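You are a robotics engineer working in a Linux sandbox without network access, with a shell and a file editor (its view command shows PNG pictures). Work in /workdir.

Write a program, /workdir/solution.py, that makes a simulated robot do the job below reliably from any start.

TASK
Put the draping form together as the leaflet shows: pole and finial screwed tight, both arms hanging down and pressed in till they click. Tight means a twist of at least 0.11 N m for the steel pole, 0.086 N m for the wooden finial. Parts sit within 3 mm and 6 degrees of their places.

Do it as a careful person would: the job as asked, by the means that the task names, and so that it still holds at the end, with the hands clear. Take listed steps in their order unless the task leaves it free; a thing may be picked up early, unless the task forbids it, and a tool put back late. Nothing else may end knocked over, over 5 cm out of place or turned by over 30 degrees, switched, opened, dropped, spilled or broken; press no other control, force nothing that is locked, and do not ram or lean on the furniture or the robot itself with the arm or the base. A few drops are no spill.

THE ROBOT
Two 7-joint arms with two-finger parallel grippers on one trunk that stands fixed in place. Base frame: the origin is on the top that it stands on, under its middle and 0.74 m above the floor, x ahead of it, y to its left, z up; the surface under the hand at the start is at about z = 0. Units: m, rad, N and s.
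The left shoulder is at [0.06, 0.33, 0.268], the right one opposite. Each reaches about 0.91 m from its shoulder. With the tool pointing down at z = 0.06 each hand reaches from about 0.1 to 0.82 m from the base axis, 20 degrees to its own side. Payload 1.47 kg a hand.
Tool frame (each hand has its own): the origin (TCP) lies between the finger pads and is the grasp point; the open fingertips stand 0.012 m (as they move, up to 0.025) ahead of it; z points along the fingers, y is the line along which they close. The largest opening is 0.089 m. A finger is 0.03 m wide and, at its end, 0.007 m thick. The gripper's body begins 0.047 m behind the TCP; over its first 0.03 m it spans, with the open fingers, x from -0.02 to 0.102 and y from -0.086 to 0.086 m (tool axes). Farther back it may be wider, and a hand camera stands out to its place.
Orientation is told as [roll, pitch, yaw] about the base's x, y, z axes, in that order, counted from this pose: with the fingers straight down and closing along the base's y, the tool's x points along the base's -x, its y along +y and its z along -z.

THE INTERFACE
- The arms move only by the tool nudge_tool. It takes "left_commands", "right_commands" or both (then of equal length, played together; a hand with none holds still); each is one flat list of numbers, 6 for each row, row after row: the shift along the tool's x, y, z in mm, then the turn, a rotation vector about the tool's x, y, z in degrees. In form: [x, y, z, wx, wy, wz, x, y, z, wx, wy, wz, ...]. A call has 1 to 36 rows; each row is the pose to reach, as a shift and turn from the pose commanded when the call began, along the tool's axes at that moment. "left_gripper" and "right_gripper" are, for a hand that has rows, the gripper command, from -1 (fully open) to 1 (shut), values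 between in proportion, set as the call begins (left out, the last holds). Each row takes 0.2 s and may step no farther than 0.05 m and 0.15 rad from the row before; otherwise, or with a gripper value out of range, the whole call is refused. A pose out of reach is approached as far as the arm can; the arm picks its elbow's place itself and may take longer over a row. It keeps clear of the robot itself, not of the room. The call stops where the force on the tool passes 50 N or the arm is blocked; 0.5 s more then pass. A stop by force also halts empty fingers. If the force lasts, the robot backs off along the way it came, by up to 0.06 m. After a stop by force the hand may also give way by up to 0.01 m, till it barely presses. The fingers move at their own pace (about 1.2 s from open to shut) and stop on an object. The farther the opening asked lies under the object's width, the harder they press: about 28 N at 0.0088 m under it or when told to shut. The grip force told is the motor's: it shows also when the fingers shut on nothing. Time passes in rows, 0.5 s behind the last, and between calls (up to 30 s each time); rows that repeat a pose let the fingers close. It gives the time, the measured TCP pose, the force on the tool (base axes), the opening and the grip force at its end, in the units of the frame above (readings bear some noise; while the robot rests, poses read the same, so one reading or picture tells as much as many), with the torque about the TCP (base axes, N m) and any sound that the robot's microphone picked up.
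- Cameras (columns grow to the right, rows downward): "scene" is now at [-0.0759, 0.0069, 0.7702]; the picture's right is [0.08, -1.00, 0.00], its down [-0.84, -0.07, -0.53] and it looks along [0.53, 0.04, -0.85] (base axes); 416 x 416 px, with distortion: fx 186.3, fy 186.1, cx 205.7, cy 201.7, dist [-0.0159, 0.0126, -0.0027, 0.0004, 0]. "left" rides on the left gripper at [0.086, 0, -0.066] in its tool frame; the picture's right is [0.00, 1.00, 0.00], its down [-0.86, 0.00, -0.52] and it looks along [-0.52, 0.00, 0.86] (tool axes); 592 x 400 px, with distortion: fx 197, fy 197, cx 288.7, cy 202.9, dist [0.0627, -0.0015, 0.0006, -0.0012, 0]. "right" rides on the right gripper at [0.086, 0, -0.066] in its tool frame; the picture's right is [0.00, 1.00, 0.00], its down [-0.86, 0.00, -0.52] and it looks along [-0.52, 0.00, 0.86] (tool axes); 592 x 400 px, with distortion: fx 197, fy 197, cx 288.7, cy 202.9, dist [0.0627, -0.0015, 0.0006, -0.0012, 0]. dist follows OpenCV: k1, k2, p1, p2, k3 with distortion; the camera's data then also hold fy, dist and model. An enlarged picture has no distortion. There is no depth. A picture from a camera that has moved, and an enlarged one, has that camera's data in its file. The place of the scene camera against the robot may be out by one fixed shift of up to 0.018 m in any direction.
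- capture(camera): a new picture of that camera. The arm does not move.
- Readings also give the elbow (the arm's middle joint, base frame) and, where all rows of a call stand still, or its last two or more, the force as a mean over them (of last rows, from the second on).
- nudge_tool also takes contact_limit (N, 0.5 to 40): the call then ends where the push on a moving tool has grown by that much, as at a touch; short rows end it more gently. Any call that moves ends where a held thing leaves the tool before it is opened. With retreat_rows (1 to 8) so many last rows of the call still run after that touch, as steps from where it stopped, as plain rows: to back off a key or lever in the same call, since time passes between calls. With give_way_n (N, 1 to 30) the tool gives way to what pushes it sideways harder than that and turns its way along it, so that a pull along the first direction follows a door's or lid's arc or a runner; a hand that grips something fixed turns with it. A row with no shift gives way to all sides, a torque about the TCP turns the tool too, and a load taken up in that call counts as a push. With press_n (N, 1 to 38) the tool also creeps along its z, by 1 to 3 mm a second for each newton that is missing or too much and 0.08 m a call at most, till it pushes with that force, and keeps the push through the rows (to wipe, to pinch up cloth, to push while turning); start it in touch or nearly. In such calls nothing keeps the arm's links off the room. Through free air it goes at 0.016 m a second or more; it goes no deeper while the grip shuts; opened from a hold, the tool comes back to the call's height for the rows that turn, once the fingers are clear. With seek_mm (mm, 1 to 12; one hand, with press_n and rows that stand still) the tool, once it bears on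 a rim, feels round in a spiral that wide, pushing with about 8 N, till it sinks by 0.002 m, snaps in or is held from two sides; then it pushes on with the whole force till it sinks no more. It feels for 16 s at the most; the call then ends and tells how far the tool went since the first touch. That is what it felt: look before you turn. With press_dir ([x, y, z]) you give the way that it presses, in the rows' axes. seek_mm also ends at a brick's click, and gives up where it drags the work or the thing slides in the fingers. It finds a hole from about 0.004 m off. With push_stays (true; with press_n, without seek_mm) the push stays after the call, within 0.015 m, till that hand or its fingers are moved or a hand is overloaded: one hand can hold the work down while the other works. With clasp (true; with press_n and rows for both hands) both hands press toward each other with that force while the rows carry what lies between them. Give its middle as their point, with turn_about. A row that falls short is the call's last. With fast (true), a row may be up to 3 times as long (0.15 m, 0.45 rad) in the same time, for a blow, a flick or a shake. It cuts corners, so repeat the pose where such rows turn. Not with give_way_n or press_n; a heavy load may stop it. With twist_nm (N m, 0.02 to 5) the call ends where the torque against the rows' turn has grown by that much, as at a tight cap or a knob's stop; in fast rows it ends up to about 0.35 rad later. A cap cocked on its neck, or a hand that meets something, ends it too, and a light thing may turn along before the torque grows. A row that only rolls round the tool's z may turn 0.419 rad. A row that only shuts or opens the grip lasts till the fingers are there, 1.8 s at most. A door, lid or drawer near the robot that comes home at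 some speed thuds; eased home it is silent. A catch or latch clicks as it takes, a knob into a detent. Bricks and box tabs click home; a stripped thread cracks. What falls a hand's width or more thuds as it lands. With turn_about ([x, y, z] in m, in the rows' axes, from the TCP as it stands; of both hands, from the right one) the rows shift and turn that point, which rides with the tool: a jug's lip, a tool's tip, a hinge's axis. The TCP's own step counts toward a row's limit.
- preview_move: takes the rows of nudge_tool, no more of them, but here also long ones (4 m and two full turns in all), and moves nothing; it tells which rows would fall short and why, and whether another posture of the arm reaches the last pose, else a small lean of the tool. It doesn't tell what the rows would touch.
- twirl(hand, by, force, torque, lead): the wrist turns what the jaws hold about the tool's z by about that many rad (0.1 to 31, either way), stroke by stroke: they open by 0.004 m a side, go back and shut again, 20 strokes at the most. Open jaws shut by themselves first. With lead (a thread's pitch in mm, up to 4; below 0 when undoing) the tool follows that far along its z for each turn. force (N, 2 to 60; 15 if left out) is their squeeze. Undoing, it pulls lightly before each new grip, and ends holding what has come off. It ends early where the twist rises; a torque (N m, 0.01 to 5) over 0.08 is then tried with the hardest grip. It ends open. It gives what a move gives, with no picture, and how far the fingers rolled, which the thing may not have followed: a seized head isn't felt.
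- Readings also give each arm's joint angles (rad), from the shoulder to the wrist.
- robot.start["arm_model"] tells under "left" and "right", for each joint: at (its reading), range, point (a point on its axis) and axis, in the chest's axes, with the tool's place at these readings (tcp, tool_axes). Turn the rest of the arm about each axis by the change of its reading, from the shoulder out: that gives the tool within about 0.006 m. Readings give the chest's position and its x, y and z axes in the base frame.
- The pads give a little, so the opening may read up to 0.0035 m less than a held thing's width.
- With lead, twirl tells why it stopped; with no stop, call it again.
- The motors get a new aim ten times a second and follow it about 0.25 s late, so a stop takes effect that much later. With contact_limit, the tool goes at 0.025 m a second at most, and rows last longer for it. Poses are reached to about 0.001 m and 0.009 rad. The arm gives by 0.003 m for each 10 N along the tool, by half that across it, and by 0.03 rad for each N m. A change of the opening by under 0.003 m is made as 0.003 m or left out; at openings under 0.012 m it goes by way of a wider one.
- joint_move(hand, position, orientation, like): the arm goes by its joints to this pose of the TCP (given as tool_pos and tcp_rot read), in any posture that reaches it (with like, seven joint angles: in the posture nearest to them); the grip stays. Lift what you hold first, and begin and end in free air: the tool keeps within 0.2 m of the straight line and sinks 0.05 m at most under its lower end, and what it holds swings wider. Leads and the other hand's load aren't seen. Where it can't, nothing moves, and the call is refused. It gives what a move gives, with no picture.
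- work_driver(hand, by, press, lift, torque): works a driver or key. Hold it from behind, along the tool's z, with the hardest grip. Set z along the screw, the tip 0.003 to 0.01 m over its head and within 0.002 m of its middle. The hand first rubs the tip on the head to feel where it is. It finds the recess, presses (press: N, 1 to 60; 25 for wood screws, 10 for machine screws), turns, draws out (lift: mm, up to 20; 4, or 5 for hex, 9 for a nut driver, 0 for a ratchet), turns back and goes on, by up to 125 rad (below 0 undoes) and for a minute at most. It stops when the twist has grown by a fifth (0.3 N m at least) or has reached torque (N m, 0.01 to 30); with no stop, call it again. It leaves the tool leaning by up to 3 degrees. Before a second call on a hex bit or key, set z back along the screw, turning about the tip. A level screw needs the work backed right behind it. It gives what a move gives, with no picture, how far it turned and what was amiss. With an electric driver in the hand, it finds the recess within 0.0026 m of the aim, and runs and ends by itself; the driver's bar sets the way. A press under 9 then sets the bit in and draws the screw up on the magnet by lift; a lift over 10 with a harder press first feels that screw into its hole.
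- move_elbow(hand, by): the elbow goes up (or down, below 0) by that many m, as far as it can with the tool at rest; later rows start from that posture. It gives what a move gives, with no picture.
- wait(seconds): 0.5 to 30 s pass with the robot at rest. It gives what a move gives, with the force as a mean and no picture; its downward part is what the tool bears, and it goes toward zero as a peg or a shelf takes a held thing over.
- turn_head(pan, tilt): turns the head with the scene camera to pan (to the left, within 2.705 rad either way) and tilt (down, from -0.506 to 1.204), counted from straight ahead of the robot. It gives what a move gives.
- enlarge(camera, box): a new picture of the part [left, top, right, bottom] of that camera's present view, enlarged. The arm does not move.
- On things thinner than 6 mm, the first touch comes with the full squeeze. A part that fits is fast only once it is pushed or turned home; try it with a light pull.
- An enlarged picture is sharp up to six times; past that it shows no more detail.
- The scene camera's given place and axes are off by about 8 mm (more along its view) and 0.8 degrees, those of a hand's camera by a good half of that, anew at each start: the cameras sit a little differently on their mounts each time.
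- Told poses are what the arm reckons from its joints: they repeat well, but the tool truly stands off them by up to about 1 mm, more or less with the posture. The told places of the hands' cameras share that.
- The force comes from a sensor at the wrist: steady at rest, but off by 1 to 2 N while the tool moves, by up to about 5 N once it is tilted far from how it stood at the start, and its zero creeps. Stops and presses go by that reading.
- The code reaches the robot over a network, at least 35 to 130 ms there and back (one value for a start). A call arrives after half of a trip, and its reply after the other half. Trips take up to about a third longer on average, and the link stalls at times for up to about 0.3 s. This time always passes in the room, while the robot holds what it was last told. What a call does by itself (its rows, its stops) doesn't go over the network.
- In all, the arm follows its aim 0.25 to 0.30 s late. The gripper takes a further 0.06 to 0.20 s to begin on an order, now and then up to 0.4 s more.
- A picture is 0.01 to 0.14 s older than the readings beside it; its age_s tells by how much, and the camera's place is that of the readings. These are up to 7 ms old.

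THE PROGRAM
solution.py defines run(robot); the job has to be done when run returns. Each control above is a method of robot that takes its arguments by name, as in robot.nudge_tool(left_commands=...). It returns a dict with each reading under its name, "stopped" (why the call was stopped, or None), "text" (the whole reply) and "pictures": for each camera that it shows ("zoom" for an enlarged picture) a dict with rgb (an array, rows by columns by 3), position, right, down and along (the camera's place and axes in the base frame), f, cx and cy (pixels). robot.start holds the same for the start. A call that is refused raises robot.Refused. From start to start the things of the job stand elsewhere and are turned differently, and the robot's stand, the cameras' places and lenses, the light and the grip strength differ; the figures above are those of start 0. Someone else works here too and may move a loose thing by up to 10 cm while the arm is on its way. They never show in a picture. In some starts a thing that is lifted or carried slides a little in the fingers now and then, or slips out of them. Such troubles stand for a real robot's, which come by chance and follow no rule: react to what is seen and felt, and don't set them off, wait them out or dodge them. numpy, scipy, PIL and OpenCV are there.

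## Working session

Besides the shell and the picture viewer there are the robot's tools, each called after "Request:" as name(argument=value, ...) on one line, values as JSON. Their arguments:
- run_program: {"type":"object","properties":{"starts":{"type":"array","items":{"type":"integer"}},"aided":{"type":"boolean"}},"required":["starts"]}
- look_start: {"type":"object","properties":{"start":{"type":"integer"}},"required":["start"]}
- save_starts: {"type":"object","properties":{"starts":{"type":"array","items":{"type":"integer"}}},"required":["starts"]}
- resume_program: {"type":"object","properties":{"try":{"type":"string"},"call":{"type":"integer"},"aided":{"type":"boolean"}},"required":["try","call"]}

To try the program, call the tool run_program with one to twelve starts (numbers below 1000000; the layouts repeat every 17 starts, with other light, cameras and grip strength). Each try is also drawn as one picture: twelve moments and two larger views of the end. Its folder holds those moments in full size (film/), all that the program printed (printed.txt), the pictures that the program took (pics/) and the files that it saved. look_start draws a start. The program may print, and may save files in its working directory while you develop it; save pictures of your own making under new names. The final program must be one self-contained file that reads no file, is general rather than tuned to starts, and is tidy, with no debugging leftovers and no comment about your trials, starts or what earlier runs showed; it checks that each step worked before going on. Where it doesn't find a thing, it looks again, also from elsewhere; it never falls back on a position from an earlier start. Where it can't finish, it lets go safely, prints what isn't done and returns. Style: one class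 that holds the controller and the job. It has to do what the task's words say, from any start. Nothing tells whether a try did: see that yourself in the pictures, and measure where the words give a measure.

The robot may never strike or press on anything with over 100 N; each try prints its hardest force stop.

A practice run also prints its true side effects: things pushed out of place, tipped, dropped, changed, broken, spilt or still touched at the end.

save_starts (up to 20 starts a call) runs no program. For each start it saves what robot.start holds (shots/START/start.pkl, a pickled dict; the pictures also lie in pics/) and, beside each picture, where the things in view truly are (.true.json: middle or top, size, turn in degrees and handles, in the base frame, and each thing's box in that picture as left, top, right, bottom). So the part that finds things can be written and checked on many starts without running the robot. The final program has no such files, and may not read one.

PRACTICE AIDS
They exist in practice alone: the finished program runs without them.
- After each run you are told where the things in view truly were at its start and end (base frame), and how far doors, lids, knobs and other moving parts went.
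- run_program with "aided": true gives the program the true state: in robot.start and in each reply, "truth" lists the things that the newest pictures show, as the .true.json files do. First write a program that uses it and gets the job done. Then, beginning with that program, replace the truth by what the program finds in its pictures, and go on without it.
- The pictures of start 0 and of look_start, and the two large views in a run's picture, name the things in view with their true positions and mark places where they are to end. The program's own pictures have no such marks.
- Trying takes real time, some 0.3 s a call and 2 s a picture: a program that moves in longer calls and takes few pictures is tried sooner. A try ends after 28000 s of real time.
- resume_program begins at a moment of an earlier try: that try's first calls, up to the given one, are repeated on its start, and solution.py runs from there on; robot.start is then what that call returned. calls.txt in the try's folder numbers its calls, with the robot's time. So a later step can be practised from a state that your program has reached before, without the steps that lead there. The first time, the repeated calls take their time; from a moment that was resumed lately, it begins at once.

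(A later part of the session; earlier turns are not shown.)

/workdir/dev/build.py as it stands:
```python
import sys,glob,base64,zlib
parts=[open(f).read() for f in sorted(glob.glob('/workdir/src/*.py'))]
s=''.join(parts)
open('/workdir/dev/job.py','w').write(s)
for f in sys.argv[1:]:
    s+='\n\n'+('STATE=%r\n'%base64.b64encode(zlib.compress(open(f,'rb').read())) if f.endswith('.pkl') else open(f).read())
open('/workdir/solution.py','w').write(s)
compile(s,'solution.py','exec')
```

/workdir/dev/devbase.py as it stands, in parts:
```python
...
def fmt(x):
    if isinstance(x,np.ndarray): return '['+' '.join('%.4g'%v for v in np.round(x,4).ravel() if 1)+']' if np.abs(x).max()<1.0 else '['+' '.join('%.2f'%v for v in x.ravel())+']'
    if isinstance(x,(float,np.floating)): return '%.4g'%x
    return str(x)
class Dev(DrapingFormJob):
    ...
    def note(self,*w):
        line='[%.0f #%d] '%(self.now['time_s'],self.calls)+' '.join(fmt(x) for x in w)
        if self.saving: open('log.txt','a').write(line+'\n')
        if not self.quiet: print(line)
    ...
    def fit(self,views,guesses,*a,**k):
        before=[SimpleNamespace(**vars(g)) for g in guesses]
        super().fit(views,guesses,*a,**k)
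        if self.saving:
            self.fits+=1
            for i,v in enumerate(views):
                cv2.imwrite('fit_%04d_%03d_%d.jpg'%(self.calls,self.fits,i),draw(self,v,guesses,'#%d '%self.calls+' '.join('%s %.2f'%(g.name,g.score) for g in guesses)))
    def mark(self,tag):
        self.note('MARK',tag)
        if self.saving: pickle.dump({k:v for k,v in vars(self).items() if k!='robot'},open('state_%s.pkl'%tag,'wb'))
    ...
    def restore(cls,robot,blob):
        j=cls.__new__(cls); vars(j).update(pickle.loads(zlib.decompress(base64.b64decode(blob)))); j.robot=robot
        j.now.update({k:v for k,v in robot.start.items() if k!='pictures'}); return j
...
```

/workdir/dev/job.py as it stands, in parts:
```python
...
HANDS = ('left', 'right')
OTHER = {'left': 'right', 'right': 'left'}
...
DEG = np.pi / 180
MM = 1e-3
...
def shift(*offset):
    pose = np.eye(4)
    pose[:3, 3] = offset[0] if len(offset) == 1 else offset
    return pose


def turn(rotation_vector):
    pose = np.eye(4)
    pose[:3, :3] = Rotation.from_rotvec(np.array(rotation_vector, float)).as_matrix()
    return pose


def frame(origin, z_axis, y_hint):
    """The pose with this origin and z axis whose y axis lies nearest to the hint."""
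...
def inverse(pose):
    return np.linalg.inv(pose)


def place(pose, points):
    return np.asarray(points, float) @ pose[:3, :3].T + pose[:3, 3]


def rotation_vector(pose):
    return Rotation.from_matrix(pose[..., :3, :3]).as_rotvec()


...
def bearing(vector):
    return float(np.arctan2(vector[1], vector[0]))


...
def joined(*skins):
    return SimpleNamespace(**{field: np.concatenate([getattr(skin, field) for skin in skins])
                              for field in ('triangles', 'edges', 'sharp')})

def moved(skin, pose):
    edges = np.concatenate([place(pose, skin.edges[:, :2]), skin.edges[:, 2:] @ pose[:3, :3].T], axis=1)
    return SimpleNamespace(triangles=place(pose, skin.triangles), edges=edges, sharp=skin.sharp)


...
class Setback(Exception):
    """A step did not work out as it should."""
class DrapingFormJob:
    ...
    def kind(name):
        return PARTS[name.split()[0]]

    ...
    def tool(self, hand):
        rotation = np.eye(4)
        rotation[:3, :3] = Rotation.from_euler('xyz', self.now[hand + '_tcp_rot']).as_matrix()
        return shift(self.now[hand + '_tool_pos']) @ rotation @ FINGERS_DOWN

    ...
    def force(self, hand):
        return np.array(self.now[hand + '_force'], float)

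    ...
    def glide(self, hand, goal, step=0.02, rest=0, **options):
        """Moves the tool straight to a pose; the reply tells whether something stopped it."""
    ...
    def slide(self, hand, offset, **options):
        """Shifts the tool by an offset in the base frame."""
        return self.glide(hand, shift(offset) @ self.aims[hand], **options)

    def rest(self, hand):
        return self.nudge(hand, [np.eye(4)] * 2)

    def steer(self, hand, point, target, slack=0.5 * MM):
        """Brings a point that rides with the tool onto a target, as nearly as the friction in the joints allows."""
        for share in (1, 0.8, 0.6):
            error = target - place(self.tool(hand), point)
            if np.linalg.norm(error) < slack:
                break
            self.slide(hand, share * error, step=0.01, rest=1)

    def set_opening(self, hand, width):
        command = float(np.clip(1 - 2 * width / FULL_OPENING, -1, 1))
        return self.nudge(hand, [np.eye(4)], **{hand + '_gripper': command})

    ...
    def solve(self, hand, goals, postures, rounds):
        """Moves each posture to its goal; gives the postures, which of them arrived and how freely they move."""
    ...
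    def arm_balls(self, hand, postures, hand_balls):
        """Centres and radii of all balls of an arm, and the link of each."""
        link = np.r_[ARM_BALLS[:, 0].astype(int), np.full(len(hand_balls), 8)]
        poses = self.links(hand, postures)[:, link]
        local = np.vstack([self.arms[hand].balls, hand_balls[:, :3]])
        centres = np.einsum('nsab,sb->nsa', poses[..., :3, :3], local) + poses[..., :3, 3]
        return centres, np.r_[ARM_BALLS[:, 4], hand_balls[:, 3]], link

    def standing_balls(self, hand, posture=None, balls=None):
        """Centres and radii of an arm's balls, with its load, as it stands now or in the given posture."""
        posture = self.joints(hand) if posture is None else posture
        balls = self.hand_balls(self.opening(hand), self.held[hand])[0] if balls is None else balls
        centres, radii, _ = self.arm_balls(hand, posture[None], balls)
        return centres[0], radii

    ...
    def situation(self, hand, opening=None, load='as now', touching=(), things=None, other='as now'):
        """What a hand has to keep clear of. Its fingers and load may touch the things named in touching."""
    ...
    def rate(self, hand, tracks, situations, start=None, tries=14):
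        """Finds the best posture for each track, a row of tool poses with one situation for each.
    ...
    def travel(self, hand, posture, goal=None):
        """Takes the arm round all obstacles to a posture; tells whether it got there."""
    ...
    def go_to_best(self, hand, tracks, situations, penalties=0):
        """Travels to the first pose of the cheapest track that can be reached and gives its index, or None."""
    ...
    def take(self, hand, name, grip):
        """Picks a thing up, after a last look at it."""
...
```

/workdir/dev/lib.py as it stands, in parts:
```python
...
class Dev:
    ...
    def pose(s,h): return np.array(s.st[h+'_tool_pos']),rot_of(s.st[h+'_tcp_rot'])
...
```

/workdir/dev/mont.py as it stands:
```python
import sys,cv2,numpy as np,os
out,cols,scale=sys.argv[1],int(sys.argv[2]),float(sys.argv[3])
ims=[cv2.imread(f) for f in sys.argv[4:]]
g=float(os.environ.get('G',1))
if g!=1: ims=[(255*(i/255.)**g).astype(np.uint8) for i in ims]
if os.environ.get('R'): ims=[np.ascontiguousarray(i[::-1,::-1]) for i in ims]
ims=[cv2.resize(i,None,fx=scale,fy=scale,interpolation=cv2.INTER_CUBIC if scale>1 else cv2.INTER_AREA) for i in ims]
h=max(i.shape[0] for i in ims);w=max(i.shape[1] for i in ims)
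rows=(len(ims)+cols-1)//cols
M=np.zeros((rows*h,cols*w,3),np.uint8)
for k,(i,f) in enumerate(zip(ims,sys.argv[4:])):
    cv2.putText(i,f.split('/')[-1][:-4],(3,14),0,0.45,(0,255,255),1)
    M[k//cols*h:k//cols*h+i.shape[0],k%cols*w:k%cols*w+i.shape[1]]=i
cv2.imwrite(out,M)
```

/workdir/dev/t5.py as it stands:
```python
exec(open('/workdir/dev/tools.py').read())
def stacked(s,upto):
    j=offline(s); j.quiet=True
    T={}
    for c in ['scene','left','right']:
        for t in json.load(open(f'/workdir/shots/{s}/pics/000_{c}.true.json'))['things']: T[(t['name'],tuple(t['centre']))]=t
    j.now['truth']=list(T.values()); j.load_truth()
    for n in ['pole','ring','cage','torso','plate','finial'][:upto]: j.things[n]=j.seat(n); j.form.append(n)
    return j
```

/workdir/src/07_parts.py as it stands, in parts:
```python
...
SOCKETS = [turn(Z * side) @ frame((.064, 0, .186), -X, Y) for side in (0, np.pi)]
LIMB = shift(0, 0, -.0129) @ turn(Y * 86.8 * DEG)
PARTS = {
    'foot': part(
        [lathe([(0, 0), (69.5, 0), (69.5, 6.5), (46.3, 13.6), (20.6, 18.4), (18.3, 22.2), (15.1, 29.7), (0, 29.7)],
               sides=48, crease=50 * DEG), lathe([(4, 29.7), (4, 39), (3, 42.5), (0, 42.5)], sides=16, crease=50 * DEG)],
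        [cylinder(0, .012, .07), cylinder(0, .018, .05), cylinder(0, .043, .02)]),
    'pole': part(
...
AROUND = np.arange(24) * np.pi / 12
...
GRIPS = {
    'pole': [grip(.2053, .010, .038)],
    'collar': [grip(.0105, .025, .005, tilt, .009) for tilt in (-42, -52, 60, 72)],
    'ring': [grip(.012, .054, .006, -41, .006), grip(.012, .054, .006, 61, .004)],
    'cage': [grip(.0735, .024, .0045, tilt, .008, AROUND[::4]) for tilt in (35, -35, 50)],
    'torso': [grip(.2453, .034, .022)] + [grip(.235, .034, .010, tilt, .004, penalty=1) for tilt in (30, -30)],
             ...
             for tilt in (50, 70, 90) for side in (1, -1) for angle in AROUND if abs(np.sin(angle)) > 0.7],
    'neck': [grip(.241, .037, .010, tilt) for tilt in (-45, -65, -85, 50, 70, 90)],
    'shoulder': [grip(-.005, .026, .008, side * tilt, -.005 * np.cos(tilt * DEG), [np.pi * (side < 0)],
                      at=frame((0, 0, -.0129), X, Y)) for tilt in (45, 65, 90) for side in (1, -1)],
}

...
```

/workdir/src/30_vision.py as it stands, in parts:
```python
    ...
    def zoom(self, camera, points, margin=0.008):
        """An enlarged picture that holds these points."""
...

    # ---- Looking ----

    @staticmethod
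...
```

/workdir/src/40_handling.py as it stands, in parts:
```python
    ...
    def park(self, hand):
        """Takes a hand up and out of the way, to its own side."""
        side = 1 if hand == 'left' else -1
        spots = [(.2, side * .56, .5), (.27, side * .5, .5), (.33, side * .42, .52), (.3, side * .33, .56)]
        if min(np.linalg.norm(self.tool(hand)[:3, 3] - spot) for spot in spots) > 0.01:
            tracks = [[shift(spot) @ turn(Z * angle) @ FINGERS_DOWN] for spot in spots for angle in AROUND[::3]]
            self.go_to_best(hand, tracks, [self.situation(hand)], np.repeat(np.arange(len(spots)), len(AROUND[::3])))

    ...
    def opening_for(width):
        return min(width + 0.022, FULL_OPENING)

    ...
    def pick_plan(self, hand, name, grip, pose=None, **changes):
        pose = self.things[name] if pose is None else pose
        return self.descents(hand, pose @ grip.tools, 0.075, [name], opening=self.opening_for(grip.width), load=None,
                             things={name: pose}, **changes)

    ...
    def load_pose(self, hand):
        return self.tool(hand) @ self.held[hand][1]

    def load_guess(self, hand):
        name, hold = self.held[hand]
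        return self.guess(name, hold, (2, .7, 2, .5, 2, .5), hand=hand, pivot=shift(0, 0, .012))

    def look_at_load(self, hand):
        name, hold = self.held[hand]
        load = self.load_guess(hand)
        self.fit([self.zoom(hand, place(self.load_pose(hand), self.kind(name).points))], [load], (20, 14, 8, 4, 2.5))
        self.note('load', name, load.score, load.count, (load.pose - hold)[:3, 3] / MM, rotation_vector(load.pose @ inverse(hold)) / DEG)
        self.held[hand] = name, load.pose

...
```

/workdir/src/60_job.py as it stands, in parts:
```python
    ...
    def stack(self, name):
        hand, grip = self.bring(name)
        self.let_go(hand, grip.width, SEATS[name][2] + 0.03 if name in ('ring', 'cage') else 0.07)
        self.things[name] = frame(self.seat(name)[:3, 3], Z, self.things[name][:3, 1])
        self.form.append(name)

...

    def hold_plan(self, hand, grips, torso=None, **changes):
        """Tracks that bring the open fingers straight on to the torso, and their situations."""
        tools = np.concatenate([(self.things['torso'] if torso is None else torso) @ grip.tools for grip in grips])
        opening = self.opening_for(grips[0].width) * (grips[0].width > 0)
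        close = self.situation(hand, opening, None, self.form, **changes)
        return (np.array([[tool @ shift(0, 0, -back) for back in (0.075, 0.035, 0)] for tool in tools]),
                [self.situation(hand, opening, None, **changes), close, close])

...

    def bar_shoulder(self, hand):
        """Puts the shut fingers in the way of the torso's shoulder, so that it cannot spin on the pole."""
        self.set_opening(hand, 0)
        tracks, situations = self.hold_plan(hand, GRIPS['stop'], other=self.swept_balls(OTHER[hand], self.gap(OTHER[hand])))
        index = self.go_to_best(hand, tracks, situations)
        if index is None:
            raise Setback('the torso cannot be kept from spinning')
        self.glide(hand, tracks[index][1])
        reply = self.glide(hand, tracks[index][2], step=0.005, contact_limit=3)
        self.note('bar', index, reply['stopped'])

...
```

```bash
cd /workdir; python3 - <<'EOF'
import re
p='src/07_parts.py'; s=open(p).read()
s=s.replace("""    'neck': [grip(.241, .037, .010, tilt) for tilt in (-45, -65, -85, 50, 70, 90)],
    'shoulder': [grip(-.005, .026, .008, side * tilt, -.005 * np.cos(tilt * DEG), [np.pi * (side < 0)],
                      at=frame((0, 0, -.0129), X, Y)) for tilt in (45, 65, 90) for side in (1, -1)],
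""","""    'neck': [grip(.2453 - abs(tilt) * 6e-5, .037, .011, tilt, turns=np.array([-90, 90]) * DEG + skew * DEG, penalty=abs(skew) / 15)
             for tilt in (0, 30, -30, 55, -55, 80, -80) for skew in (0, 15, -15, 30, -30)],
    'shoulder': [grip(-.003, .026, .007, side * tilt, -.005 * np.cos(tilt * DEG), [np.pi * (side < 0)], (90 - tilt) / 20,
                      at=frame((0, 0, -.0129), X, Y)) for tilt in (90, 70, 50) for side in (1, -1)],
""")
open(p,'w').write(s)
p='src/30_vision.py'; s=open(p).read()
s=s.replace("""    # ---- Looking ----
""","""    def best_fit(self, views, guesses, reaches=(20, 14, 8, 4, 2.5)):
        \"\"\"Fits rival guesses one by one and gives the best.\"\"\"
        for guess in guesses:
            self.fit(views, [guess], reaches)
        return max(guesses, key=lambda guess: guess.score)

    # ---- Looking ----
""")
open(p,'w').write(s)
p='src/40_handling.py'; s=open(p).read()
s=s.replace("""        name, hold = self.held[hand]
        return self.guess(name, hold, (2, .7, 2, .5, 2, .5), hand=hand, pivot=shift(0, 0, .012))
""","""        name, hold = self.held[hand]
        if name.startswith('arm'):
            along = place(inverse(hold @ LIMB), (0, 0, .012))[2]
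            return self.guess(name, hold, (1.5, 1, 1.5, 1.5, 1.5, 5), hand=hand, pivot=hold @ LIMB @ shift(0, 0, along))
        return self.guess(name, hold, (2, .7, 2, .5, 2, .5), hand=hand, pivot=shift(0, 0, .012))
""")
open(p,'w').write(s)
p='src/60_job.py'; s=open(p).read()
a=s.index("    def hold_plan("); b=s.index("    def bar_shoulder(")
s=s[:a]+'''    def hold_plan(self, hand, grips, **changes):
        """Tracks that bring the fingers straight on to the torso, and their situations."""
        torso = changes.get('things', self.things)['torso']
        tools = np.concatenate([torso @ grip.tools for grip in grips])
        opening = self.opening_for(grips[0].width) * (grips[0].width > 0)
        close = self.situation(hand, opening, None, self.form, **changes)
        return (np.array([[tool @ shift(0, 0, -back) for back in (0.075, 0.035, 0)] for tool in tools]),
                [self.situation(hand, opening, None, **changes), close, close])

    @staticmethod
    def penalties(grips):
        return np.concatenate([np.full(len(grip.tools), grip.penalty) for grip in grips])

    def spun(self, angle):
        """Where the torso and all that it carries would be after a spin about the pole."""
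        change = self.things['torso'] @ turn(Z * angle) @ inverse(self.things['torso'])
        return {name: change @ self.things[name] for name in self.form[self.form.index('torso'):]}

    def upper_guess(self, spread, angle=0.0):
        """The torso and all that it carries, as one thing to be fitted."""
        things = self.spun(angle)
        skin = joined(*[moved(self.kind(name).skin, inverse(things['torso']) @ pose) for name, pose in things.items()])
        return self.guess('top', things['torso'], spread, skin=skin, pivot=shift(place(things['torso'], (0, 0, 0.15))))

    def move_upper(self, torso):
        change = torso @ inverse(self.things['torso'])
        self.things.update({name: change @ pose for name, pose in self.spun(0).items()})

    def look_at_torso(self, hand, angles=(0,)):
        """Finds how the torso stands and is turned, trying these spins from where it is thought to be."""
        view = self.zoom(hand, place(self.things['torso'], PARTS['torso'].points), 0.015)
        upper = self.best_fit([view], [self.upper_guess((2, 2, .5, .4, .4, 6), angle) for angle in angles])
        self.note('upper', upper.score, upper.count, (upper.pose - self.things['torso'])[:3, 3] / MM, rotation_vector(upper.pose @ inverse(self.things['torso'])) / DEG)
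        self.move_upper(upper.pose)

    def hold_torso(self, hand, **changes):
        """Takes the torso by the neck, with the jaws closing along the line of the shoulders."""
        grips = GRIPS['neck']
        self.set_opening(hand, self.opening_for(grips[0].width))
        tracks, situations = self.hold_plan(hand, grips, **changes)
        index = self.go_to_best(hand, tracks, situations, self.penalties(grips))
        if index is None:
            raise Setback('the torso cannot be held')
        grasp = inverse(self.things['torso']) @ tracks[index][-1]
        self.glide(hand, tracks[index][0], rest=1)
        self.look_at_torso(hand)
        goal = self.things['torso'] @ grasp
        self.glide(hand, goal @ shift(0, 0, -0.04))
        reply = self.glide(hand, goal, step=0.005, rest=1, contact_limit=4)
        self.steer(hand, (0, 0, 0), goal[:3, 3])
        before = self.force(hand)
        self.set_opening(hand, 0)
        self.note('holding', index, reply['stopped'], self.opening(hand), self.force(hand) - before)

'''+s[b:]
open(p,'w').write(s)
open('src/70_arms.py','w').write('''
    # ---- The arms ----

    def arm_grips(self, name):
        """Ways to pick a lying arm up from above, near its middle."""
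        limb = self.things[name] @ LIMB
        return [grip(0, .023, .008, tilt, .003 * bool(tilt), [0, np.pi], abs(along + .075) * 30 + abs(tilt) / 20,
                     at=inverse(self.things[name]) @ shift(place(limb, (0, 0, along))) @ turn(Z * bearing(limb[:3, 2])))
                for along in (-.075, -.06, -.095, -.115) for tilt in (0, 20, -20)]

    def press_plan(self, hand, socket, hold, **changes):
        """The track that brings an arm, held at the pose hold in the tool frame, into a socket, and its situations."""
        seat = changes.get('things', self.things)['torso'] @ socket
        close = self.situation(hand, .048, ('arm', hold), self.form, **changes)
        return (np.array([[seat @ shift(0, 0, -back) @ inverse(hold) for back in (0.07, 0.03, 0)]]),
                [self.situation(hand, .048, ('arm', hold), **changes), close, close])

    def track_balls(self, hand, tracks, situations):
        """The cost of following a single track, and the balls of the arm all along it."""
        postures, costs = self.rate(hand, tracks, situations)
        postures = self.solve(hand, tracks[0], np.repeat(postures, len(tracks[0]), axis=0), 30)[0]
        centres, radii, _ = self.arm_balls(hand, postures, situations[-1].balls)
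        return costs[0], (centres.reshape(-1, 3), np.tile(radii, len(postures)))

    def plan_pressing(self, name, socket):
        """Chooses the hand that fetches an arm and then steadies the torso, the grips, and the torso's spin."""
        best, choice = np.inf, None
        for giver in HANDS:
            presser = OTHER[giver]
            fetching, pick = min(((self.rate(giver, *self.pick_plan(giver, name, grip, other=None))[1].min() + grip.penalty, grip)
                                  for grip in self.arm_grips(name)), key=lambda option: option[0])
            options = []
            for angle in (AROUND - np.pi) if np.isfinite(fetching) else ():
                for grip in GRIPS['shoulder']:
                    cost, balls = self.track_balls(presser, *self.press_plan(
                        presser, socket, inverse(grip.tools[0]), things=self.spun(angle), other=None))
                    options.append((fetching + cost + grip.penalty + 0.7 * (abs(angle) > 0.01), angle, grip, balls))
            for cost, angle, grip, balls in sorted(options, key=lambda option: option[0])[:20]:
                if cost < best:
                    holds = self.rate(giver, *self.hold_plan(giver, GRIPS['neck'], things=self.spun(angle), other=balls))[1]
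                    cost += (holds + self.penalties(GRIPS['neck'])).min()
                    if cost < best:
                        best, choice = cost, (giver, pick, grip, angle)
                        self.note('  pressing', giver, cost, fetching, angle / DEG, GRIPS['shoulder'].index(grip) if 0 else grip.penalty, (holds + self.penalties(GRIPS['neck'])).argmin())
        if choice is None:
            raise Setback(f'no way was found to mount {name}')
        return choice

    def spin_torso(self, angle):
        """Turns the torso on its pole by the finial."""
        tools = self.things['finial'] @ GRIPS['finial'][0].tools
        tracks = np.array([[shift(0, 0, .05) @ tool] + [tool @ turn(-Z * angle * share) for share in np.linspace(0, 1, 6)]
                           + [shift(0, 0, .05) @ tool @ turn(-Z * angle)] for tool in tools])

        def situations(hand, **changes):
            close = self.situation(hand, .049, None, self.form, **changes)
            return [self.situation(hand, .049, None, **changes)] + [close] * 7

        hand = min(HANDS, key=lambda hand: self.rate(hand, tracks, situations(hand, other=None))[1].min())
        self.park(OTHER[hand])
        self.set_opening(hand, .049)
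        index = self.go_to_best(hand, tracks, situations(hand))
        if index is None:
            raise Setback('the torso cannot be turned')
        grasp = inverse(self.things['finial']) @ tracks[index][1]
        self.glide(hand, tracks[index][0], rest=1)
        self.look_at_torso(hand)
        grasp = self.things['finial'] @ grasp
        self.glide(hand, grasp, step=0.005, rest=1, contact_limit=4)
        self.steer(hand, (0, 0, 0), grasp[:3, 3])
        self.set_opening(hand, 0)
        self.glide(hand, self.aims[hand] @ turn(-Z * angle), rest=3)
        self.note('spun', angle / DEG, self.force(hand), np.array(self.now[hand + '_torque']))
        self.set_opening(hand, .049)
        self.things.update(self.spun(angle))
        self.slide(hand, 0.05 * Z, rest=1)
        self.look_at_torso(hand, (0, -0.2, 0.2))

    def hand_over(self, giver, grip):
        """Passes an arm to the other hand, which takes it by the shoulder from behind the peg."""
        taker, (name, hold) = OTHER[giver], self.held[giver]
        count = 500
        tools = np.array([frame(spot, self.random.normal((0, -0.8 * np.sign(self.arms[giver].points[0, 1]), -0.4), 0.5), self.random.normal(size=3))
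                          for spot in self.random.uniform((.25, -.35, .12), (.65, .35, .45), (count, 3))])
        grasps = tools @ hold @ grip.tools[0]
        giving = np.stack([tools, tools @ shift(0, 0, -.07)], axis=1)
        taking = np.stack([grasps @ shift(0, 0, -back) for back in (.07, .03, 0)], axis=1)
        opening = self.opening_for(grip.width)
        postures, costs = self.rate(giver, giving, [self.situation(giver, other=None)] * 2, tries=8)
        chosen = np.flatnonzero(np.isfinite(costs))
        costs[chosen] += self.rate(taker, taking[chosen], [self.situation(taker, opening, other=None)] * 3, tries=8)[1]
        costs += 4 * tools[:, 2, 3]
        self.note('  hand over', np.isfinite(costs).sum(), np.sort(costs)[:4])

        def situations(**changes):
            return ([self.situation(taker, opening, **changes)]
                    + [self.situation(taker, opening, touching=['hand'], **changes)] * 2)

        for index in np.argsort(costs)[:min(20, np.isfinite(costs).sum())]:
            if (np.isfinite(self.rate(taker, taking[[index]], situations(other=self.standing_balls(giver, postures[index])))[1][0])
                    and self.travel(giver, postures[index], tools[index])):
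                break
        else:
            raise Setback(f'{name} cannot be handed over')
        self.rest(giver)
        self.look_at_load(giver)
        self.set_opening(taker, opening)
        grasp = self.load_pose(giver) @ grip.tools[0]
        if self.go_to_best(taker, np.array([[grasp @ shift(0, 0, -back) for back in (.07, .03, 0)]]), situations()) is None:
            raise Setback(f'{name} cannot be handed over')
        self.glide(taker, grasp @ shift(0, 0, -.04), rest=1)
        seen = self.guess(name, self.load_pose(giver), (2, 2, 2, .5, .5, .5), pivot=self.load_pose(giver))
        self.fit([self.zoom(taker, place(self.load_pose(giver), self.kind(name).points))], [seen], (20, 14, 8, 4, 2.5))
        self.note('taker sees', seen.score, seen.count, (seen.pose - self.load_pose(giver))[:3, 3] / MM)
        grasp = seen.pose @ grip.tools[0]
        reply = self.glide(taker, grasp, step=0.005, rest=1, contact_limit=4)
        self.steer(taker, (0, 0, 0), grasp[:3, 3])
        self.set_opening(taker, 0)
        self.note('taken over', reply['stopped'], self.opening(taker), self.force(taker), self.force(giver))
        self.held[taker], self.held[giver] = (name, inverse(self.tool(taker)) @ seen.pose), None
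        self.set_opening(giver, opening)
        self.glide(giver, self.aims[giver] @ shift(0, 0, -.07), rest=1)
        load = self.load_guess(taker)
        points = place(self.load_pose(taker), self.kind(name).points)
        self.fit([self.zoom(hand, points) for hand in HANDS], [load], (20, 14, 8, 4, 2.5))
        self.note('handed', load.score, load.count, (load.pose - self.held[taker][1])[:3, 3] / MM, rotation_vector(inverse(self.held[taker][1]) @ load.pose) / DEG)
        self.held[taker] = name, load.pose

    def offer_arm(self, hand, socket):
        """Brings the held arm's peg to the mouth of a socket while the other hand steadies the torso."""
        name, hold = self.held[hand]
        self.park(OTHER[hand])
        if self.go_to_best(hand, *self.press_plan(hand, socket, hold)) is None:
            raise Setback(f'{name} cannot be brought to its socket')
        self.hold_torso(OTHER[hand], other=self.track_balls(hand, *self.press_plan(hand, socket, hold))[1])
        for back in (0.05, 0.025, 0.013):
            goal = self.things['torso'] @ socket @ shift(0, 0, -back)
            self.glide(hand, goal @ inverse(self.held[hand][1]), step=0.01, rest=1)
            if back > 0.02:
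                load, upper = self.load_guess(hand), self.upper_guess((2, 2, 1, .3, .3, 3))
                load.spread /= 3
                seat = self.things['torso'] @ socket
                self.fit([self.zoom(hand, [seat[:3, 3], goal[:3, 3]], margin) for margin in (0.1, 0.035)], [load, upper])
                self.note('line up', load.score, upper.score, place(inverse(seat) @ upper.pose @ socket, (0, 0, 0)) / MM, (load.pose - self.held[hand][1])[:3, 3] / MM)
                self.move_upper(upper.pose)
                self.held[hand] = name, load.pose
        self.steer(hand, place(self.held[hand][1], (0, 0, .009)), place(goal, (0, 0, .009)), 0.3 * MM)
''')
EOF
cat > dev/t8.py <<'EOF'
exec(open('/workdir/dev/t5.py').read())
for s in map(int,sys.argv[1:]):
    j=stacked(s,6); t0=time.time(); j.quiet=True
    arms=[n for n in j.things if n[:3]=='arm']
    arms=[a for i,a in enumerate(arms) if all(np.linalg.norm(j.things[a][:3,3]-j.things[b][:3,3])>.01 for b in arms[:i])]
    for n in [n for n in j.things if n[:3]=='arm' and n not in arms]: del j.things[n]
    for k,n in enumerate(arms):
        notes=[]; j.note=lambda *w: notes.append(' '.join(fmt(x) for x in w))
        try: giver,pick,g,angle=j.plan_pressing(n,SOCKETS[k]); print(s,n,notes[-1],'dir %.0f'%(bearing(-(j.spun(angle)['torso']@SOCKETS[k])[:3,2])/DEG),'t %.0f'%(time.time()-t0))
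        except Setback as e: print(s,e); continue
        j.things.update(j.spun(angle)); j.things[n]=j.things['torso']@SOCKETS[k]; j.form.append(n)
EOF
python3 dev/build.py dev/devbase.py; (python3 dev/t8.py 0 1 2 3 4 5 6 7 8 & python3 dev/t8.py 9 10 11 12 13 14 15 16; wait) 2>&1 | cut -c1-150 | sort -n
```

```text
0 arm 1   pressing right 2.794 0.6743 105 0 50 dir 68 t 6
0 arm 2   pressing right 2.768 0.611 -180 0 51 dir 68 t 20
1 arm 1   pressing left 4.369 1.962 105 0 60 dir -72 t 5
1 arm 2   pressing left 3.38 1.051 -180 0 61 dir -72 t 13
2 arm 1   pressing right 2.698 0.7124 60 0 40 dir 90 t 5
2 arm 2   pressing right 3.657 1.673 -180 0 41 dir 90 t 14
3 arm 1   pressing right 2.94 0.8869 -105 0 30 dir 51 t 11
3 arm 2   pressing right 3.471 1.421 -180 0 31 dir 51 t 23
4 arm 1   pressing left 3.424 0.9898 165 0 60 dir -66 t 8
4 arm 2   pressing left 3.548 1.145 -180 0 61 dir -66 t 15
5 arm 1   pressing right 2.337 0.873 0 0 50 dir 31 t 6
5 arm 2   pressing right 3.979 2.119 -165 0 31 dir 46 t 12
6 arm 1   pressing left 4.662 2.633 45 0 60 dir -49 t 5
6 arm 2   pressing left 5.543 3.352 -180 0 41 dir -49 t 16
7 arm 1   pressing left 3.793 1.504 30 0 30 dir -56 t 8
7 arm 2   pressing left 3.163 0.9376 -180 0 31 dir -56 t 15
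8 arm 1   pressing left 3.31 1.266 120 0 60 dir -40 t 10
8 arm 2   pressing left 3.649 1.524 -180 0 61 dir -40 t 18
9 arm 1   pressing right 2.648 0.5876 -135 0 40 dir 78 t 7
9 arm 2   pressing right 3.951 1.89 -180 0 41 dir 78 t 21
10 arm 1   pressing right 3.246 1.151 -30 0 61 dir 38 t 8
10 arm 2   pressing right 3.338 1.059 -165 0 60 dir 53 t 19
11 arm 1   pressing right 2.989 0.693 120 0 60 dir 69 t 13
11 arm 2   pressing right 3.639 1.332 -180 0 61 dir 69 t 26
12 arm 1   pressing left 5.728 2.713 60 0 64 dir -25 t 6
12 arm 2   pressing left 7.746 4.611 -180 0 11 dir -25 t 19
13 arm 1   pressing left 5.397 2.849 -180 0 51 dir -33 t 5
13 arm 2   pressing left 3.643 1.261 165 0 50 dir -48 t 12
14 arm 1   pressing right 2.958 0.952 30 0 60 dir 75 t 5
14 arm 2   pressing right 3.807 1.799 -180 0 61 dir 75 t 10
15 arm 1   pressing right 2.811 0.7885 -45 0 40 dir 86 t 5
15 arm 2   pressing right 4.498 2.393 -180 0 41 dir 86 t 16
16 arm 1   pressing left 6.942 3.928 -90 0 41 dir -17 t 9
16 arm 2   pressing left 5.188 2.142 -180 0 40 dir -17 t 18
```

```bash
cd /workdir; cat > dev/e6.py <<'EOF'
def run(robot):
    j=Dev.restore(robot,STATE); h='right'
    j.set_opening(h,.049); j.held[h]=None; j.things['finial']=j.seat('finial'); j.form.append('finial')
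    j.slide(h,.05*Z,rest=1); j.look_at_torso(h,(0,-.2,-.4,-.6))
    j.glide('left',j.aims['left']@shift(0,0,-.075))
    j.mark('finial')
    giver,pick,g,angle=j.plan_pressing('arm 1',SOCKETS[0]); presser=OTHER[giver]
    if abs(angle)>.01: j.spin_torso(angle)
    j.mark('spun')
    j.take(giver,'arm 1',pick); j.mark('taken')
    j.hand_over(giver,g); j.mark('handed')
    j.offer_arm(presser,SOCKETS[0]); j.mark('offered')
EOF
python3 dev/build.py dev/devbase.py runs/018_start9/state_tight.pkl dev/e6.py
```

```text
(no output)
```

Request:
resume_program(try="018_start9", call=376, aided=true)

```text
start 9: the program ran to its end; ended at 815 s after 66 calls; force stops 0; side effects: form torso is still touched; form arm l is still touched; picture: runs/019_start9/film.png
truly, at the start (base frame, m): cast iron foot middle [0.316, -0.084, 0.022], turned -147.0 degrees; ring pincushion middle [0.362, 0.118, 0.012], turned -50.0 degrees; skirt cage middle [0.248, 0.269, 0.039], turned -77.0 degrees; linen torso middle [0.549, -0.103, 0.131], turned -72.0 degrees; neck plate middle [0.441, 0.003, 0.005], turned 30.0 degrees; steel pole middle [0.136, 0.173, 0.119], turned -47.0 degrees; wooden finial middle [0.287, 0.069, 0.015], turned 72.0 degrees; padded arm middle [0.458, -0.34, 0.016], turned 128.0 degrees; padded arm middle [0.389, -0.255, 0.016], turned 124.0 degrees; draping form leaflet middle [0.514, 0.303, 0.133], turned -69.0 degrees; peg block middle [0.157, 0.151, 0.015], turned -47.0 degrees
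truly, at the end (base frame, m): cast iron foot middle [0.317, -0.084, 0.022], turned -149.0 degrees; ring pincushion middle [0.317, -0.084, 0.058], turned -117.0 degrees; skirt cage middle [0.317, -0.084, 0.131], turned -35.0 degrees; linen torso middle [0.317, -0.085, 0.302], turned 73.0 degrees; neck plate middle [0.315, -0.085, 0.42], turned 86.0 degrees; steel pole middle [0.317, -0.084, 0.133], turned -88.0 degrees; wooden finial middle [0.316, -0.085, 0.445], turned -99.0 degrees; padded arm middle [0.342, -0.003, 0.281], turned 162.0 degrees; padded arm middle [0.389, -0.255, 0.016], turned 124.0 degrees; peg block middle [0.157, 0.151, 0.015], turned -46.0 degrees; draping form leaflet middle [0.514, 0.303, 0.133], turned -69.0 degrees
[730 #379] upper 0.6834 385 [-0.5547 0.8162 0.0001] [0.25 -0.17 -19.26]
[732 #380] MARK finial
[732 #380]   pressing right 2.549 0.8935 150 0 61
[732 #380]   best left 32 32 0.5717 [-0.62 -0.53 -0.22 1.70 -0.12 1.96 -1.64]
[740 #382]   best right 24 17 1.235 [-0.63 -0.51 0.84 1.44 0.42 2.02 2.19]
[742 #385] upper 0.7463 371 [0.0882 -0.048 -0.0255] [-0.1009 0.0353 -0.3197]
[753 #388] spun 150 [0 -0.6 0.2] [0.1 -0.01 0.02]
[755 #391] upper 0.7054 373 [0.6796 0.5378 -0.066] [0.1948 -0.0952 0.1295]
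[755 #391] MARK spun
[757 #392]   best right 2 2 0.6807 [-0.45 -0.04 0.43 2.48 0.02 0.69 -0.68]
[761 #396] close look arm 1 0.8569 197 [-0.5281 0.6627 0.0421]
[762 #398] close look arm 1 0.8934 200 [-0.0222 0.3496 0.0718]
[767 #401] closed arm 1 0.0233 23.7 [0.1 -0.8 0] [-0.2781 -0.0011 -0.2315]
[769 #402] lifted arm 1 0.0233 [0 -0.7 -0.3]
[769 #403] load arm 1 0.7772 197 [0.11 -0.19 -2.23] [-5.01 0.78 0.41]
[769 #403] MARK taken
[769 #403]   hand over 33 [2.84 2.97 3.08 3.29]
[774 #407] load arm 1 0.8683 191 [-0.1087 0.4448 -0.2602] [5.97 -0.15 -0.64]
[776 #408]   best left 1 1 1.202 [0.68 0.25 -0.21 2.06 1.73 0.65 -1.05]
[782 #413] taker sees 0.947 151 [0.73 2.41 0.09]
[785 #415] taken over None 0.0237 [-0.9 0.1 -0.6] [0.3 -0.4 -0.1]
[788 #419] handed 0.7811 232 [-0.5199 0.7646 0.5927] [0.4723 0.3443 0.2077]
[788 #419] MARK handed
[788 #419]   best right 32 32 0.7209 [-0.64 -0.53 -0.21 1.70 -0.11 1.95 -1.65]
[792 #420]   best left 1 1 0.6574 [0.39 -0.16 -0.35 2.41 1.35 1.73 -2.27]
[796 #422]   best right 70 64 1.038 [0.00 0.59 0.26 1.15 0.89 2.52 -2.11]
[800 #426] upper 0.8001 262 [1.16 -0.60 -0.15] [-0.078 -0.1585 0.1146]
[808 #432] holding 50 None 0.0385 [0.1 0 0.2]
[809 #435] line up 0.4674 0.8027 [0.2419 0.7723 0.7849] [-0.4488 -0.1461 -0.3229]
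[811 #438] line up 0.4343 0.7256 [0.2564 -0.0478 0.6833] [-0.3252 -0.1635 -0.2298]
[815 #442] MARK offered
```

```bash
cd /workdir/runs/019_start9; ls fit_*; python3 ../../dev/mont.py ../../dev/a.png 3 1 fit_0403* fit_0407* fit_0413* fit_0419* fit_0426* fit_0438*
```

```text
fit_0379_048_0.jpg
fit_0379_049_0.jpg
fit_0379_050_0.jpg
fit_0379_051_0.jpg
fit_0385_052_0.jpg
fit_0391_053_0.jpg
fit_0391_054_0.jpg
fit_0391_055_0.jpg
fit_0396_056_0.jpg
fit_0398_057_0.jpg
fit_0403_058_0.jpg
fit_0407_059_0.jpg
fit_0413_060_0.jpg
fit_0419_061_0.jpg
fit_0419_061_1.jpg
fit_0426_062_0.jpg
fit_0435_063_0.jpg
fit_0435_063_1.jpg
fit_0438_064_0.jpg
fit_0438_064_1.jpg
```

View /workdir/dev/a.png

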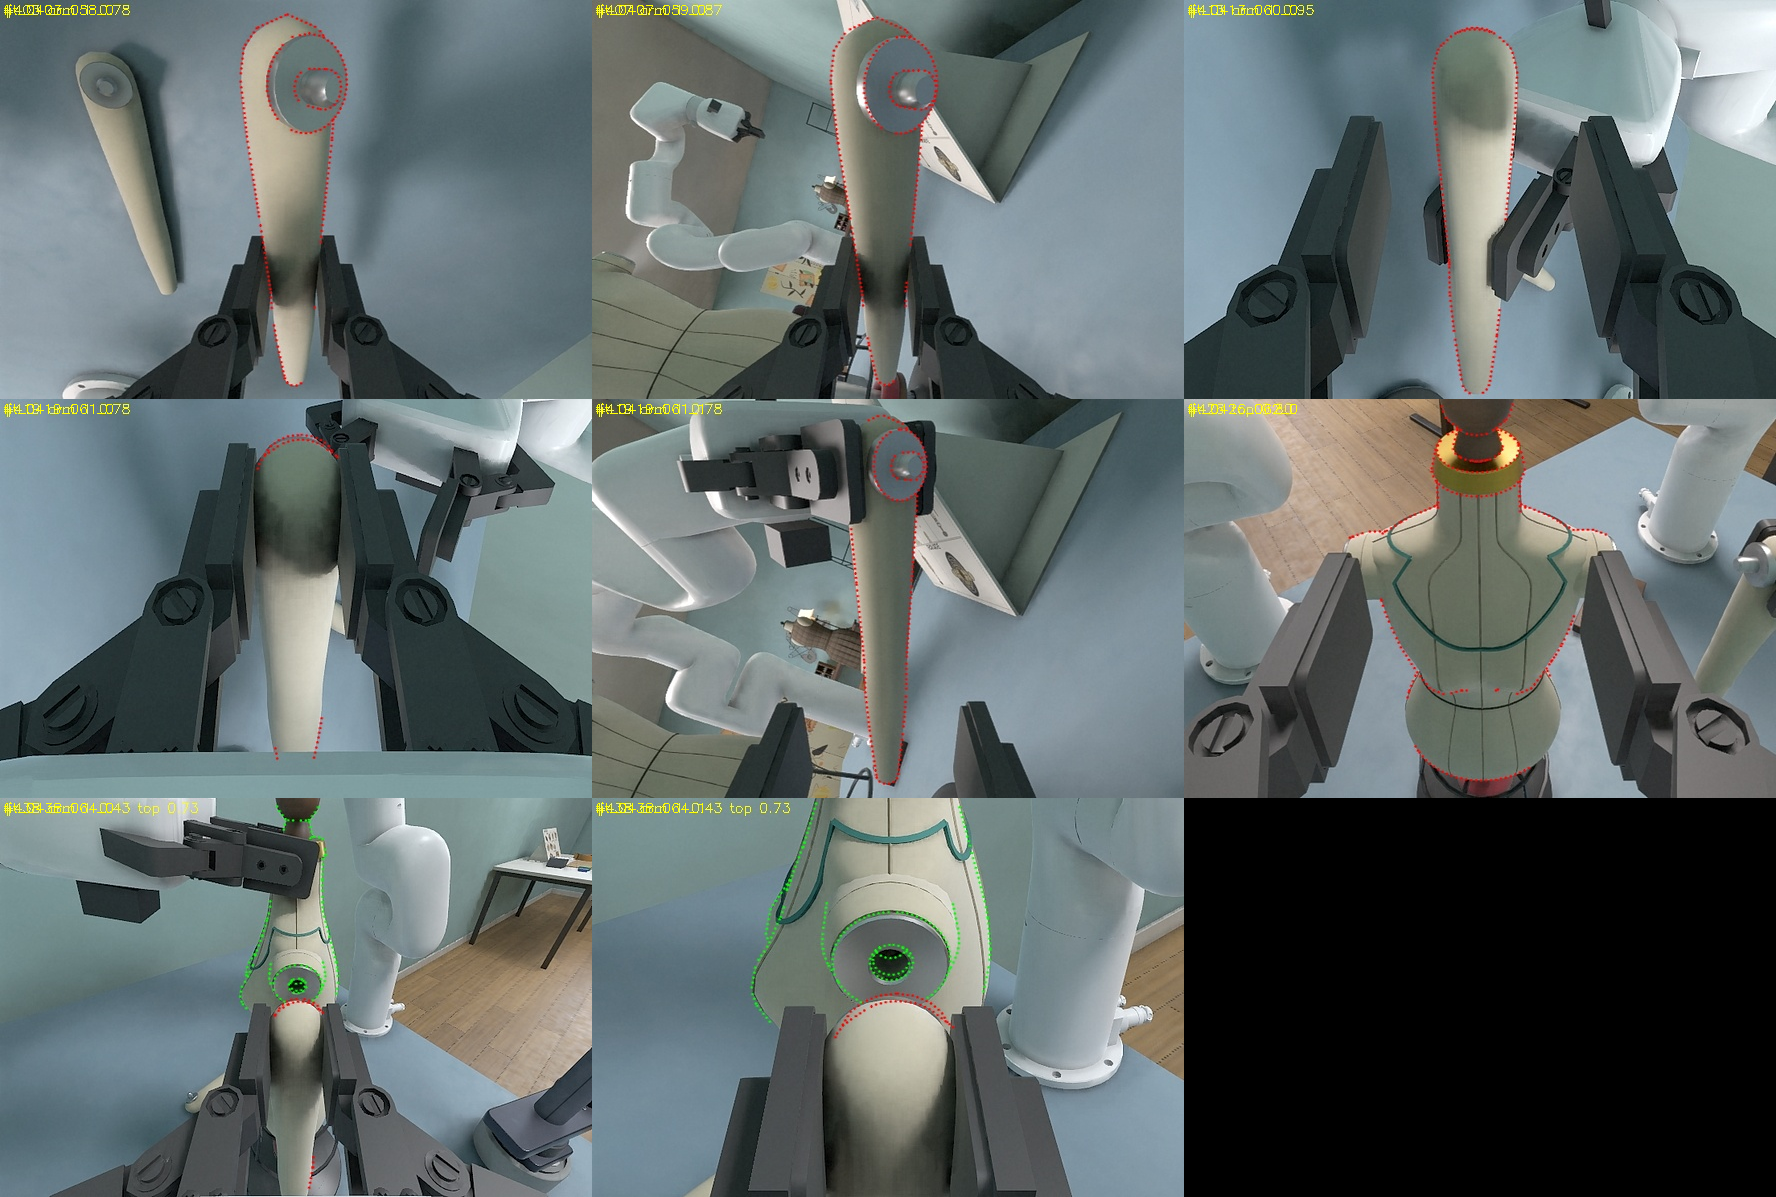

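View /workdir/runs/019_start9/film.png

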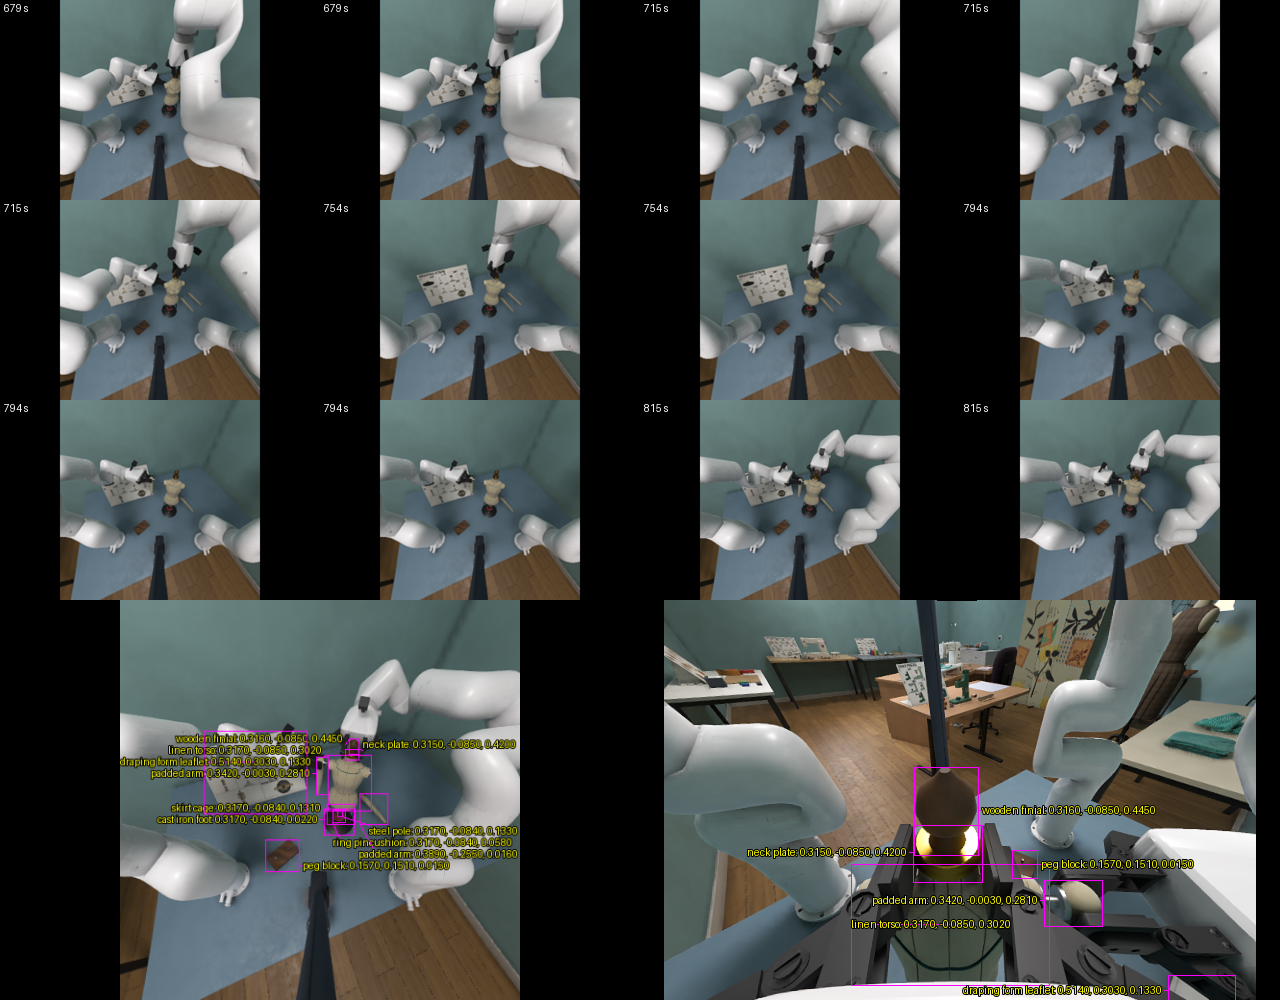

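```bash
cd /workdir; cat > dev/e6.py <<'EOF'
def run(robot):
    j=Dev.restore(robot,STATE); h='left'; o='right'
    seat=j.things['torso']@SOCKETS[0]
    def look():
        load, upper = j.load_guess(h), j.upper_guess((2, 2, 1, .3, .3, 3))
        j.fit([j.zoom(o,[seat[:3,3]],.04)],[load,upper])
        j.note('side',load.score,upper.score,(inverse(upper.pose@SOCKETS[0])@j.tool(h)@load.pose)[:3,3]/MM, rotation_vector(inverse(upper.pose@SOCKETS[0])@j.tool(h)@load.pose)/DEG)
    look()
    f0=j.force(h); g0=j.force(o)
    for k in range(22):
        r=j.slide(h,seat[:3,2]*.0012,rest=2)
        j.note(k,(inverse(seat)@j.load_pose(h))[:3,3]/MM,(j.force(h)-f0)@seat[:3,:3],(j.force(o)-g0)@seat[:3,:3],j.opening(h),r['text'].split('head pan')[1].split('\n')[1:])
        if 'click' in r['text'] or (j.force(h)-f0)@seat[:3,2]<-30: break
    look(); print([k for k in r if 'left' not in k and 'right' not in k])
    j.mark('pressed')
EOF
python3 dev/build.py dev/devbase.py runs/019_start9/state_offered.pkl dev/e6.py
```

```text
(no output)
```

Request:
resume_program(try="019_start9", call=442, aided=true)

```text
start 9: the program ran to its end; ended at 842 s after 24 calls; force stops 0; side effects: form torso is still touched; form arm l is still touched; picture: runs/020_start9/film.png
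truly, at the start (base frame, m): cast iron foot middle [0.316, -0.084, 0.022], turned -147.0 degrees; ring pincushion middle [0.362, 0.118, 0.012], turned -50.0 degrees; skirt cage middle [0.248, 0.269, 0.039], turned -77.0 degrees; linen torso middle [0.549, -0.103, 0.131], turned -72.0 degrees; neck plate middle [0.441, 0.003, 0.005], turned 30.0 degrees; steel pole middle [0.136, 0.173, 0.119], turned -47.0 degrees; wooden finial middle [0.287, 0.069, 0.015], turned 72.0 degrees; padded arm middle [0.458, -0.34, 0.016], turned 128.0 degrees; padded arm middle [0.389, -0.255, 0.016], turned 124.0 degrees; draping form leaflet middle [0.514, 0.303, 0.133], turned -69.0 degrees; peg block middle [0.157, 0.151, 0.015], turned -47.0 degrees
truly, at the end (base frame, m): cast iron foot middle [0.315, -0.086, 0.022], turned -147.0 degrees; ring pincushion middle [0.315, -0.085, 0.059], turned -115.0 degrees; skirt cage middle [0.315, -0.087, 0.132], turned -35.0 degrees; linen torso middle [0.317, -0.089, 0.302], turned 73.0 degrees; neck plate middle [0.317, -0.09, 0.421], turned 85.0 degrees; steel pole middle [0.315, -0.087, 0.133], turned -86.0 degrees; wooden finial middle [0.318, -0.09, 0.446], turned -100.0 degrees; padded arm middle [0.338, -0.017, 0.281], turned 163.0 degrees; padded arm middle [0.389, -0.255, 0.016], turned 124.0 degrees; peg block middle [0.157, 0.151, 0.015], turned -46.0 degrees; draping form leaflet middle [0.514, 0.303, 0.133], turned -69.0 degrees
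[815 #443] side 0.5648 0.5885 [0.24 -0.81 -12.37] [0.3333 0.0829 0.0242]
[817 #444] 0 [0.41 -0.04 -11.43] [-0.2 0.0003 0.0005] [-0.1004 -0.1919 -0.0557] 0.0233 []
[818 #445] 1 [0.61 -0.39 -10.60] [-0.0998 0.0961 0.0283] [0.0002 0.096 0.028] 0.0233 []
[819 #446] 2 [0.51 -0.64 -9.73] [-0.0004 0.056 -0.192] [-0.0002 -0.096 -0.028] 0.0233 []
[820 #447] 3 [0.21 -0.02 -8.30] [-0.2004 0.1803 -0.2595] [-0.1996 -0.1797 0.2605] 0.0233 []
[822 #448] 4 [0.11 -0.20 -7.94] [-0.10 0.88 -1.93] [0.00 -0.61 1.38] 0.0233 []
[823 #449] 5 [-0.24 0.19 -5.33] [-0.6983 0.521 0.3619] [0.0989 -0.2321 -0.2763] 0.0233 []
[824 #450] 6 [-0.28 0.03 -4.53] [-0.00 1.05 -0.74] [-0.1 -0.7439 0.4082] 0.0233 []
[825 #451] 7 [-0.17 0.22 -3.65] [0.00 1.00 -0.23] [-0.10 -1.02 -0.09] 0.0233 []
[826 #452] 8 [-0.37 -0.18 -2.63] [0.40 1.38 -0.43] [-0.1009 -0.8799 0.1602] 0.0233 []
[828 #453] 9 [-0.37 -0.24 -2.43] [0.40 1.85 -2.06] [-0.20 -1.31 1.28] 0.0233 []
[829 #454] 10 [-0.37 -0.19 -2.09] [0.49 1.80 -4.37] [0.01 -1.22 2.77] 0.0233 []
[830 #455] 11 [-0.27 -0.47 -1.86] [0.49 2.42 -6.17] [-0.19 -1.54 3.51] 0.0233 []
[831 #456] 12 [-0.24 -0.59 -1.67] [0.48 2.49 -8.55] [-0.09 -1.20 4.13] 0.0233 []
[832 #457] 13 [-0.47 -0.80 -1.31] [0.58 3.50 -10.23] [-0.09 -1.87 4.98] 0.0233 []
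[833 #458] 14 [-0.2371 -0.9036 -0.8004] [0.47 3.38 -11.93] [0.01 -2.00 6.50] 0.0233 []
[835 #459] 15 [-0.3666 -0.9968 -0.7311] [0.27 3.57 -12.60] [0.41 -2.18 6.76] 0.0233 []
[836 #460] 16 [-0.20 -1.23 -0.25] [0.37 3.56 -14.69] [0.52 -2.34 8.38] 0.0233 []
[837 #461] 17 [0.24 -1.07 0.60] [-0.03 4.45 -14.54] [0.72 -2.55 8.73] 0.0233 ['heard: snap']
[838 #462] 18 [0.35 -1.25 0.86] [0.56 4.75 -16.64] [1.02 -2.86 9.79] 0.0233 []
[839 #463] 19 [0.36 -2.16 1.21] [2.46 5.72 -18.55] [1.62 -3.44 11.08] 0.0233 []
[840 #464] 20 [0.41 -1.69 2.18] [2.16 6.36 -20.03] [2.03 -3.15 12.93] 0.0233 []
[842 #465] 21 [0.37 -1.61 2.52] [0.65 6.24 -20.68] [1.93 -3.17 14.07] 0.0233 []
[842 #466] side 0.5281 0.5406 [-0.01 -0.32 1.12] [0.3344 0.0255 -0.0731]
['stopped', 'text', 'time_s', 'chest position', 'chest axes', 'head pan, tilt', 'truth', 'pictures']
[842 #466] MARK pressed
```

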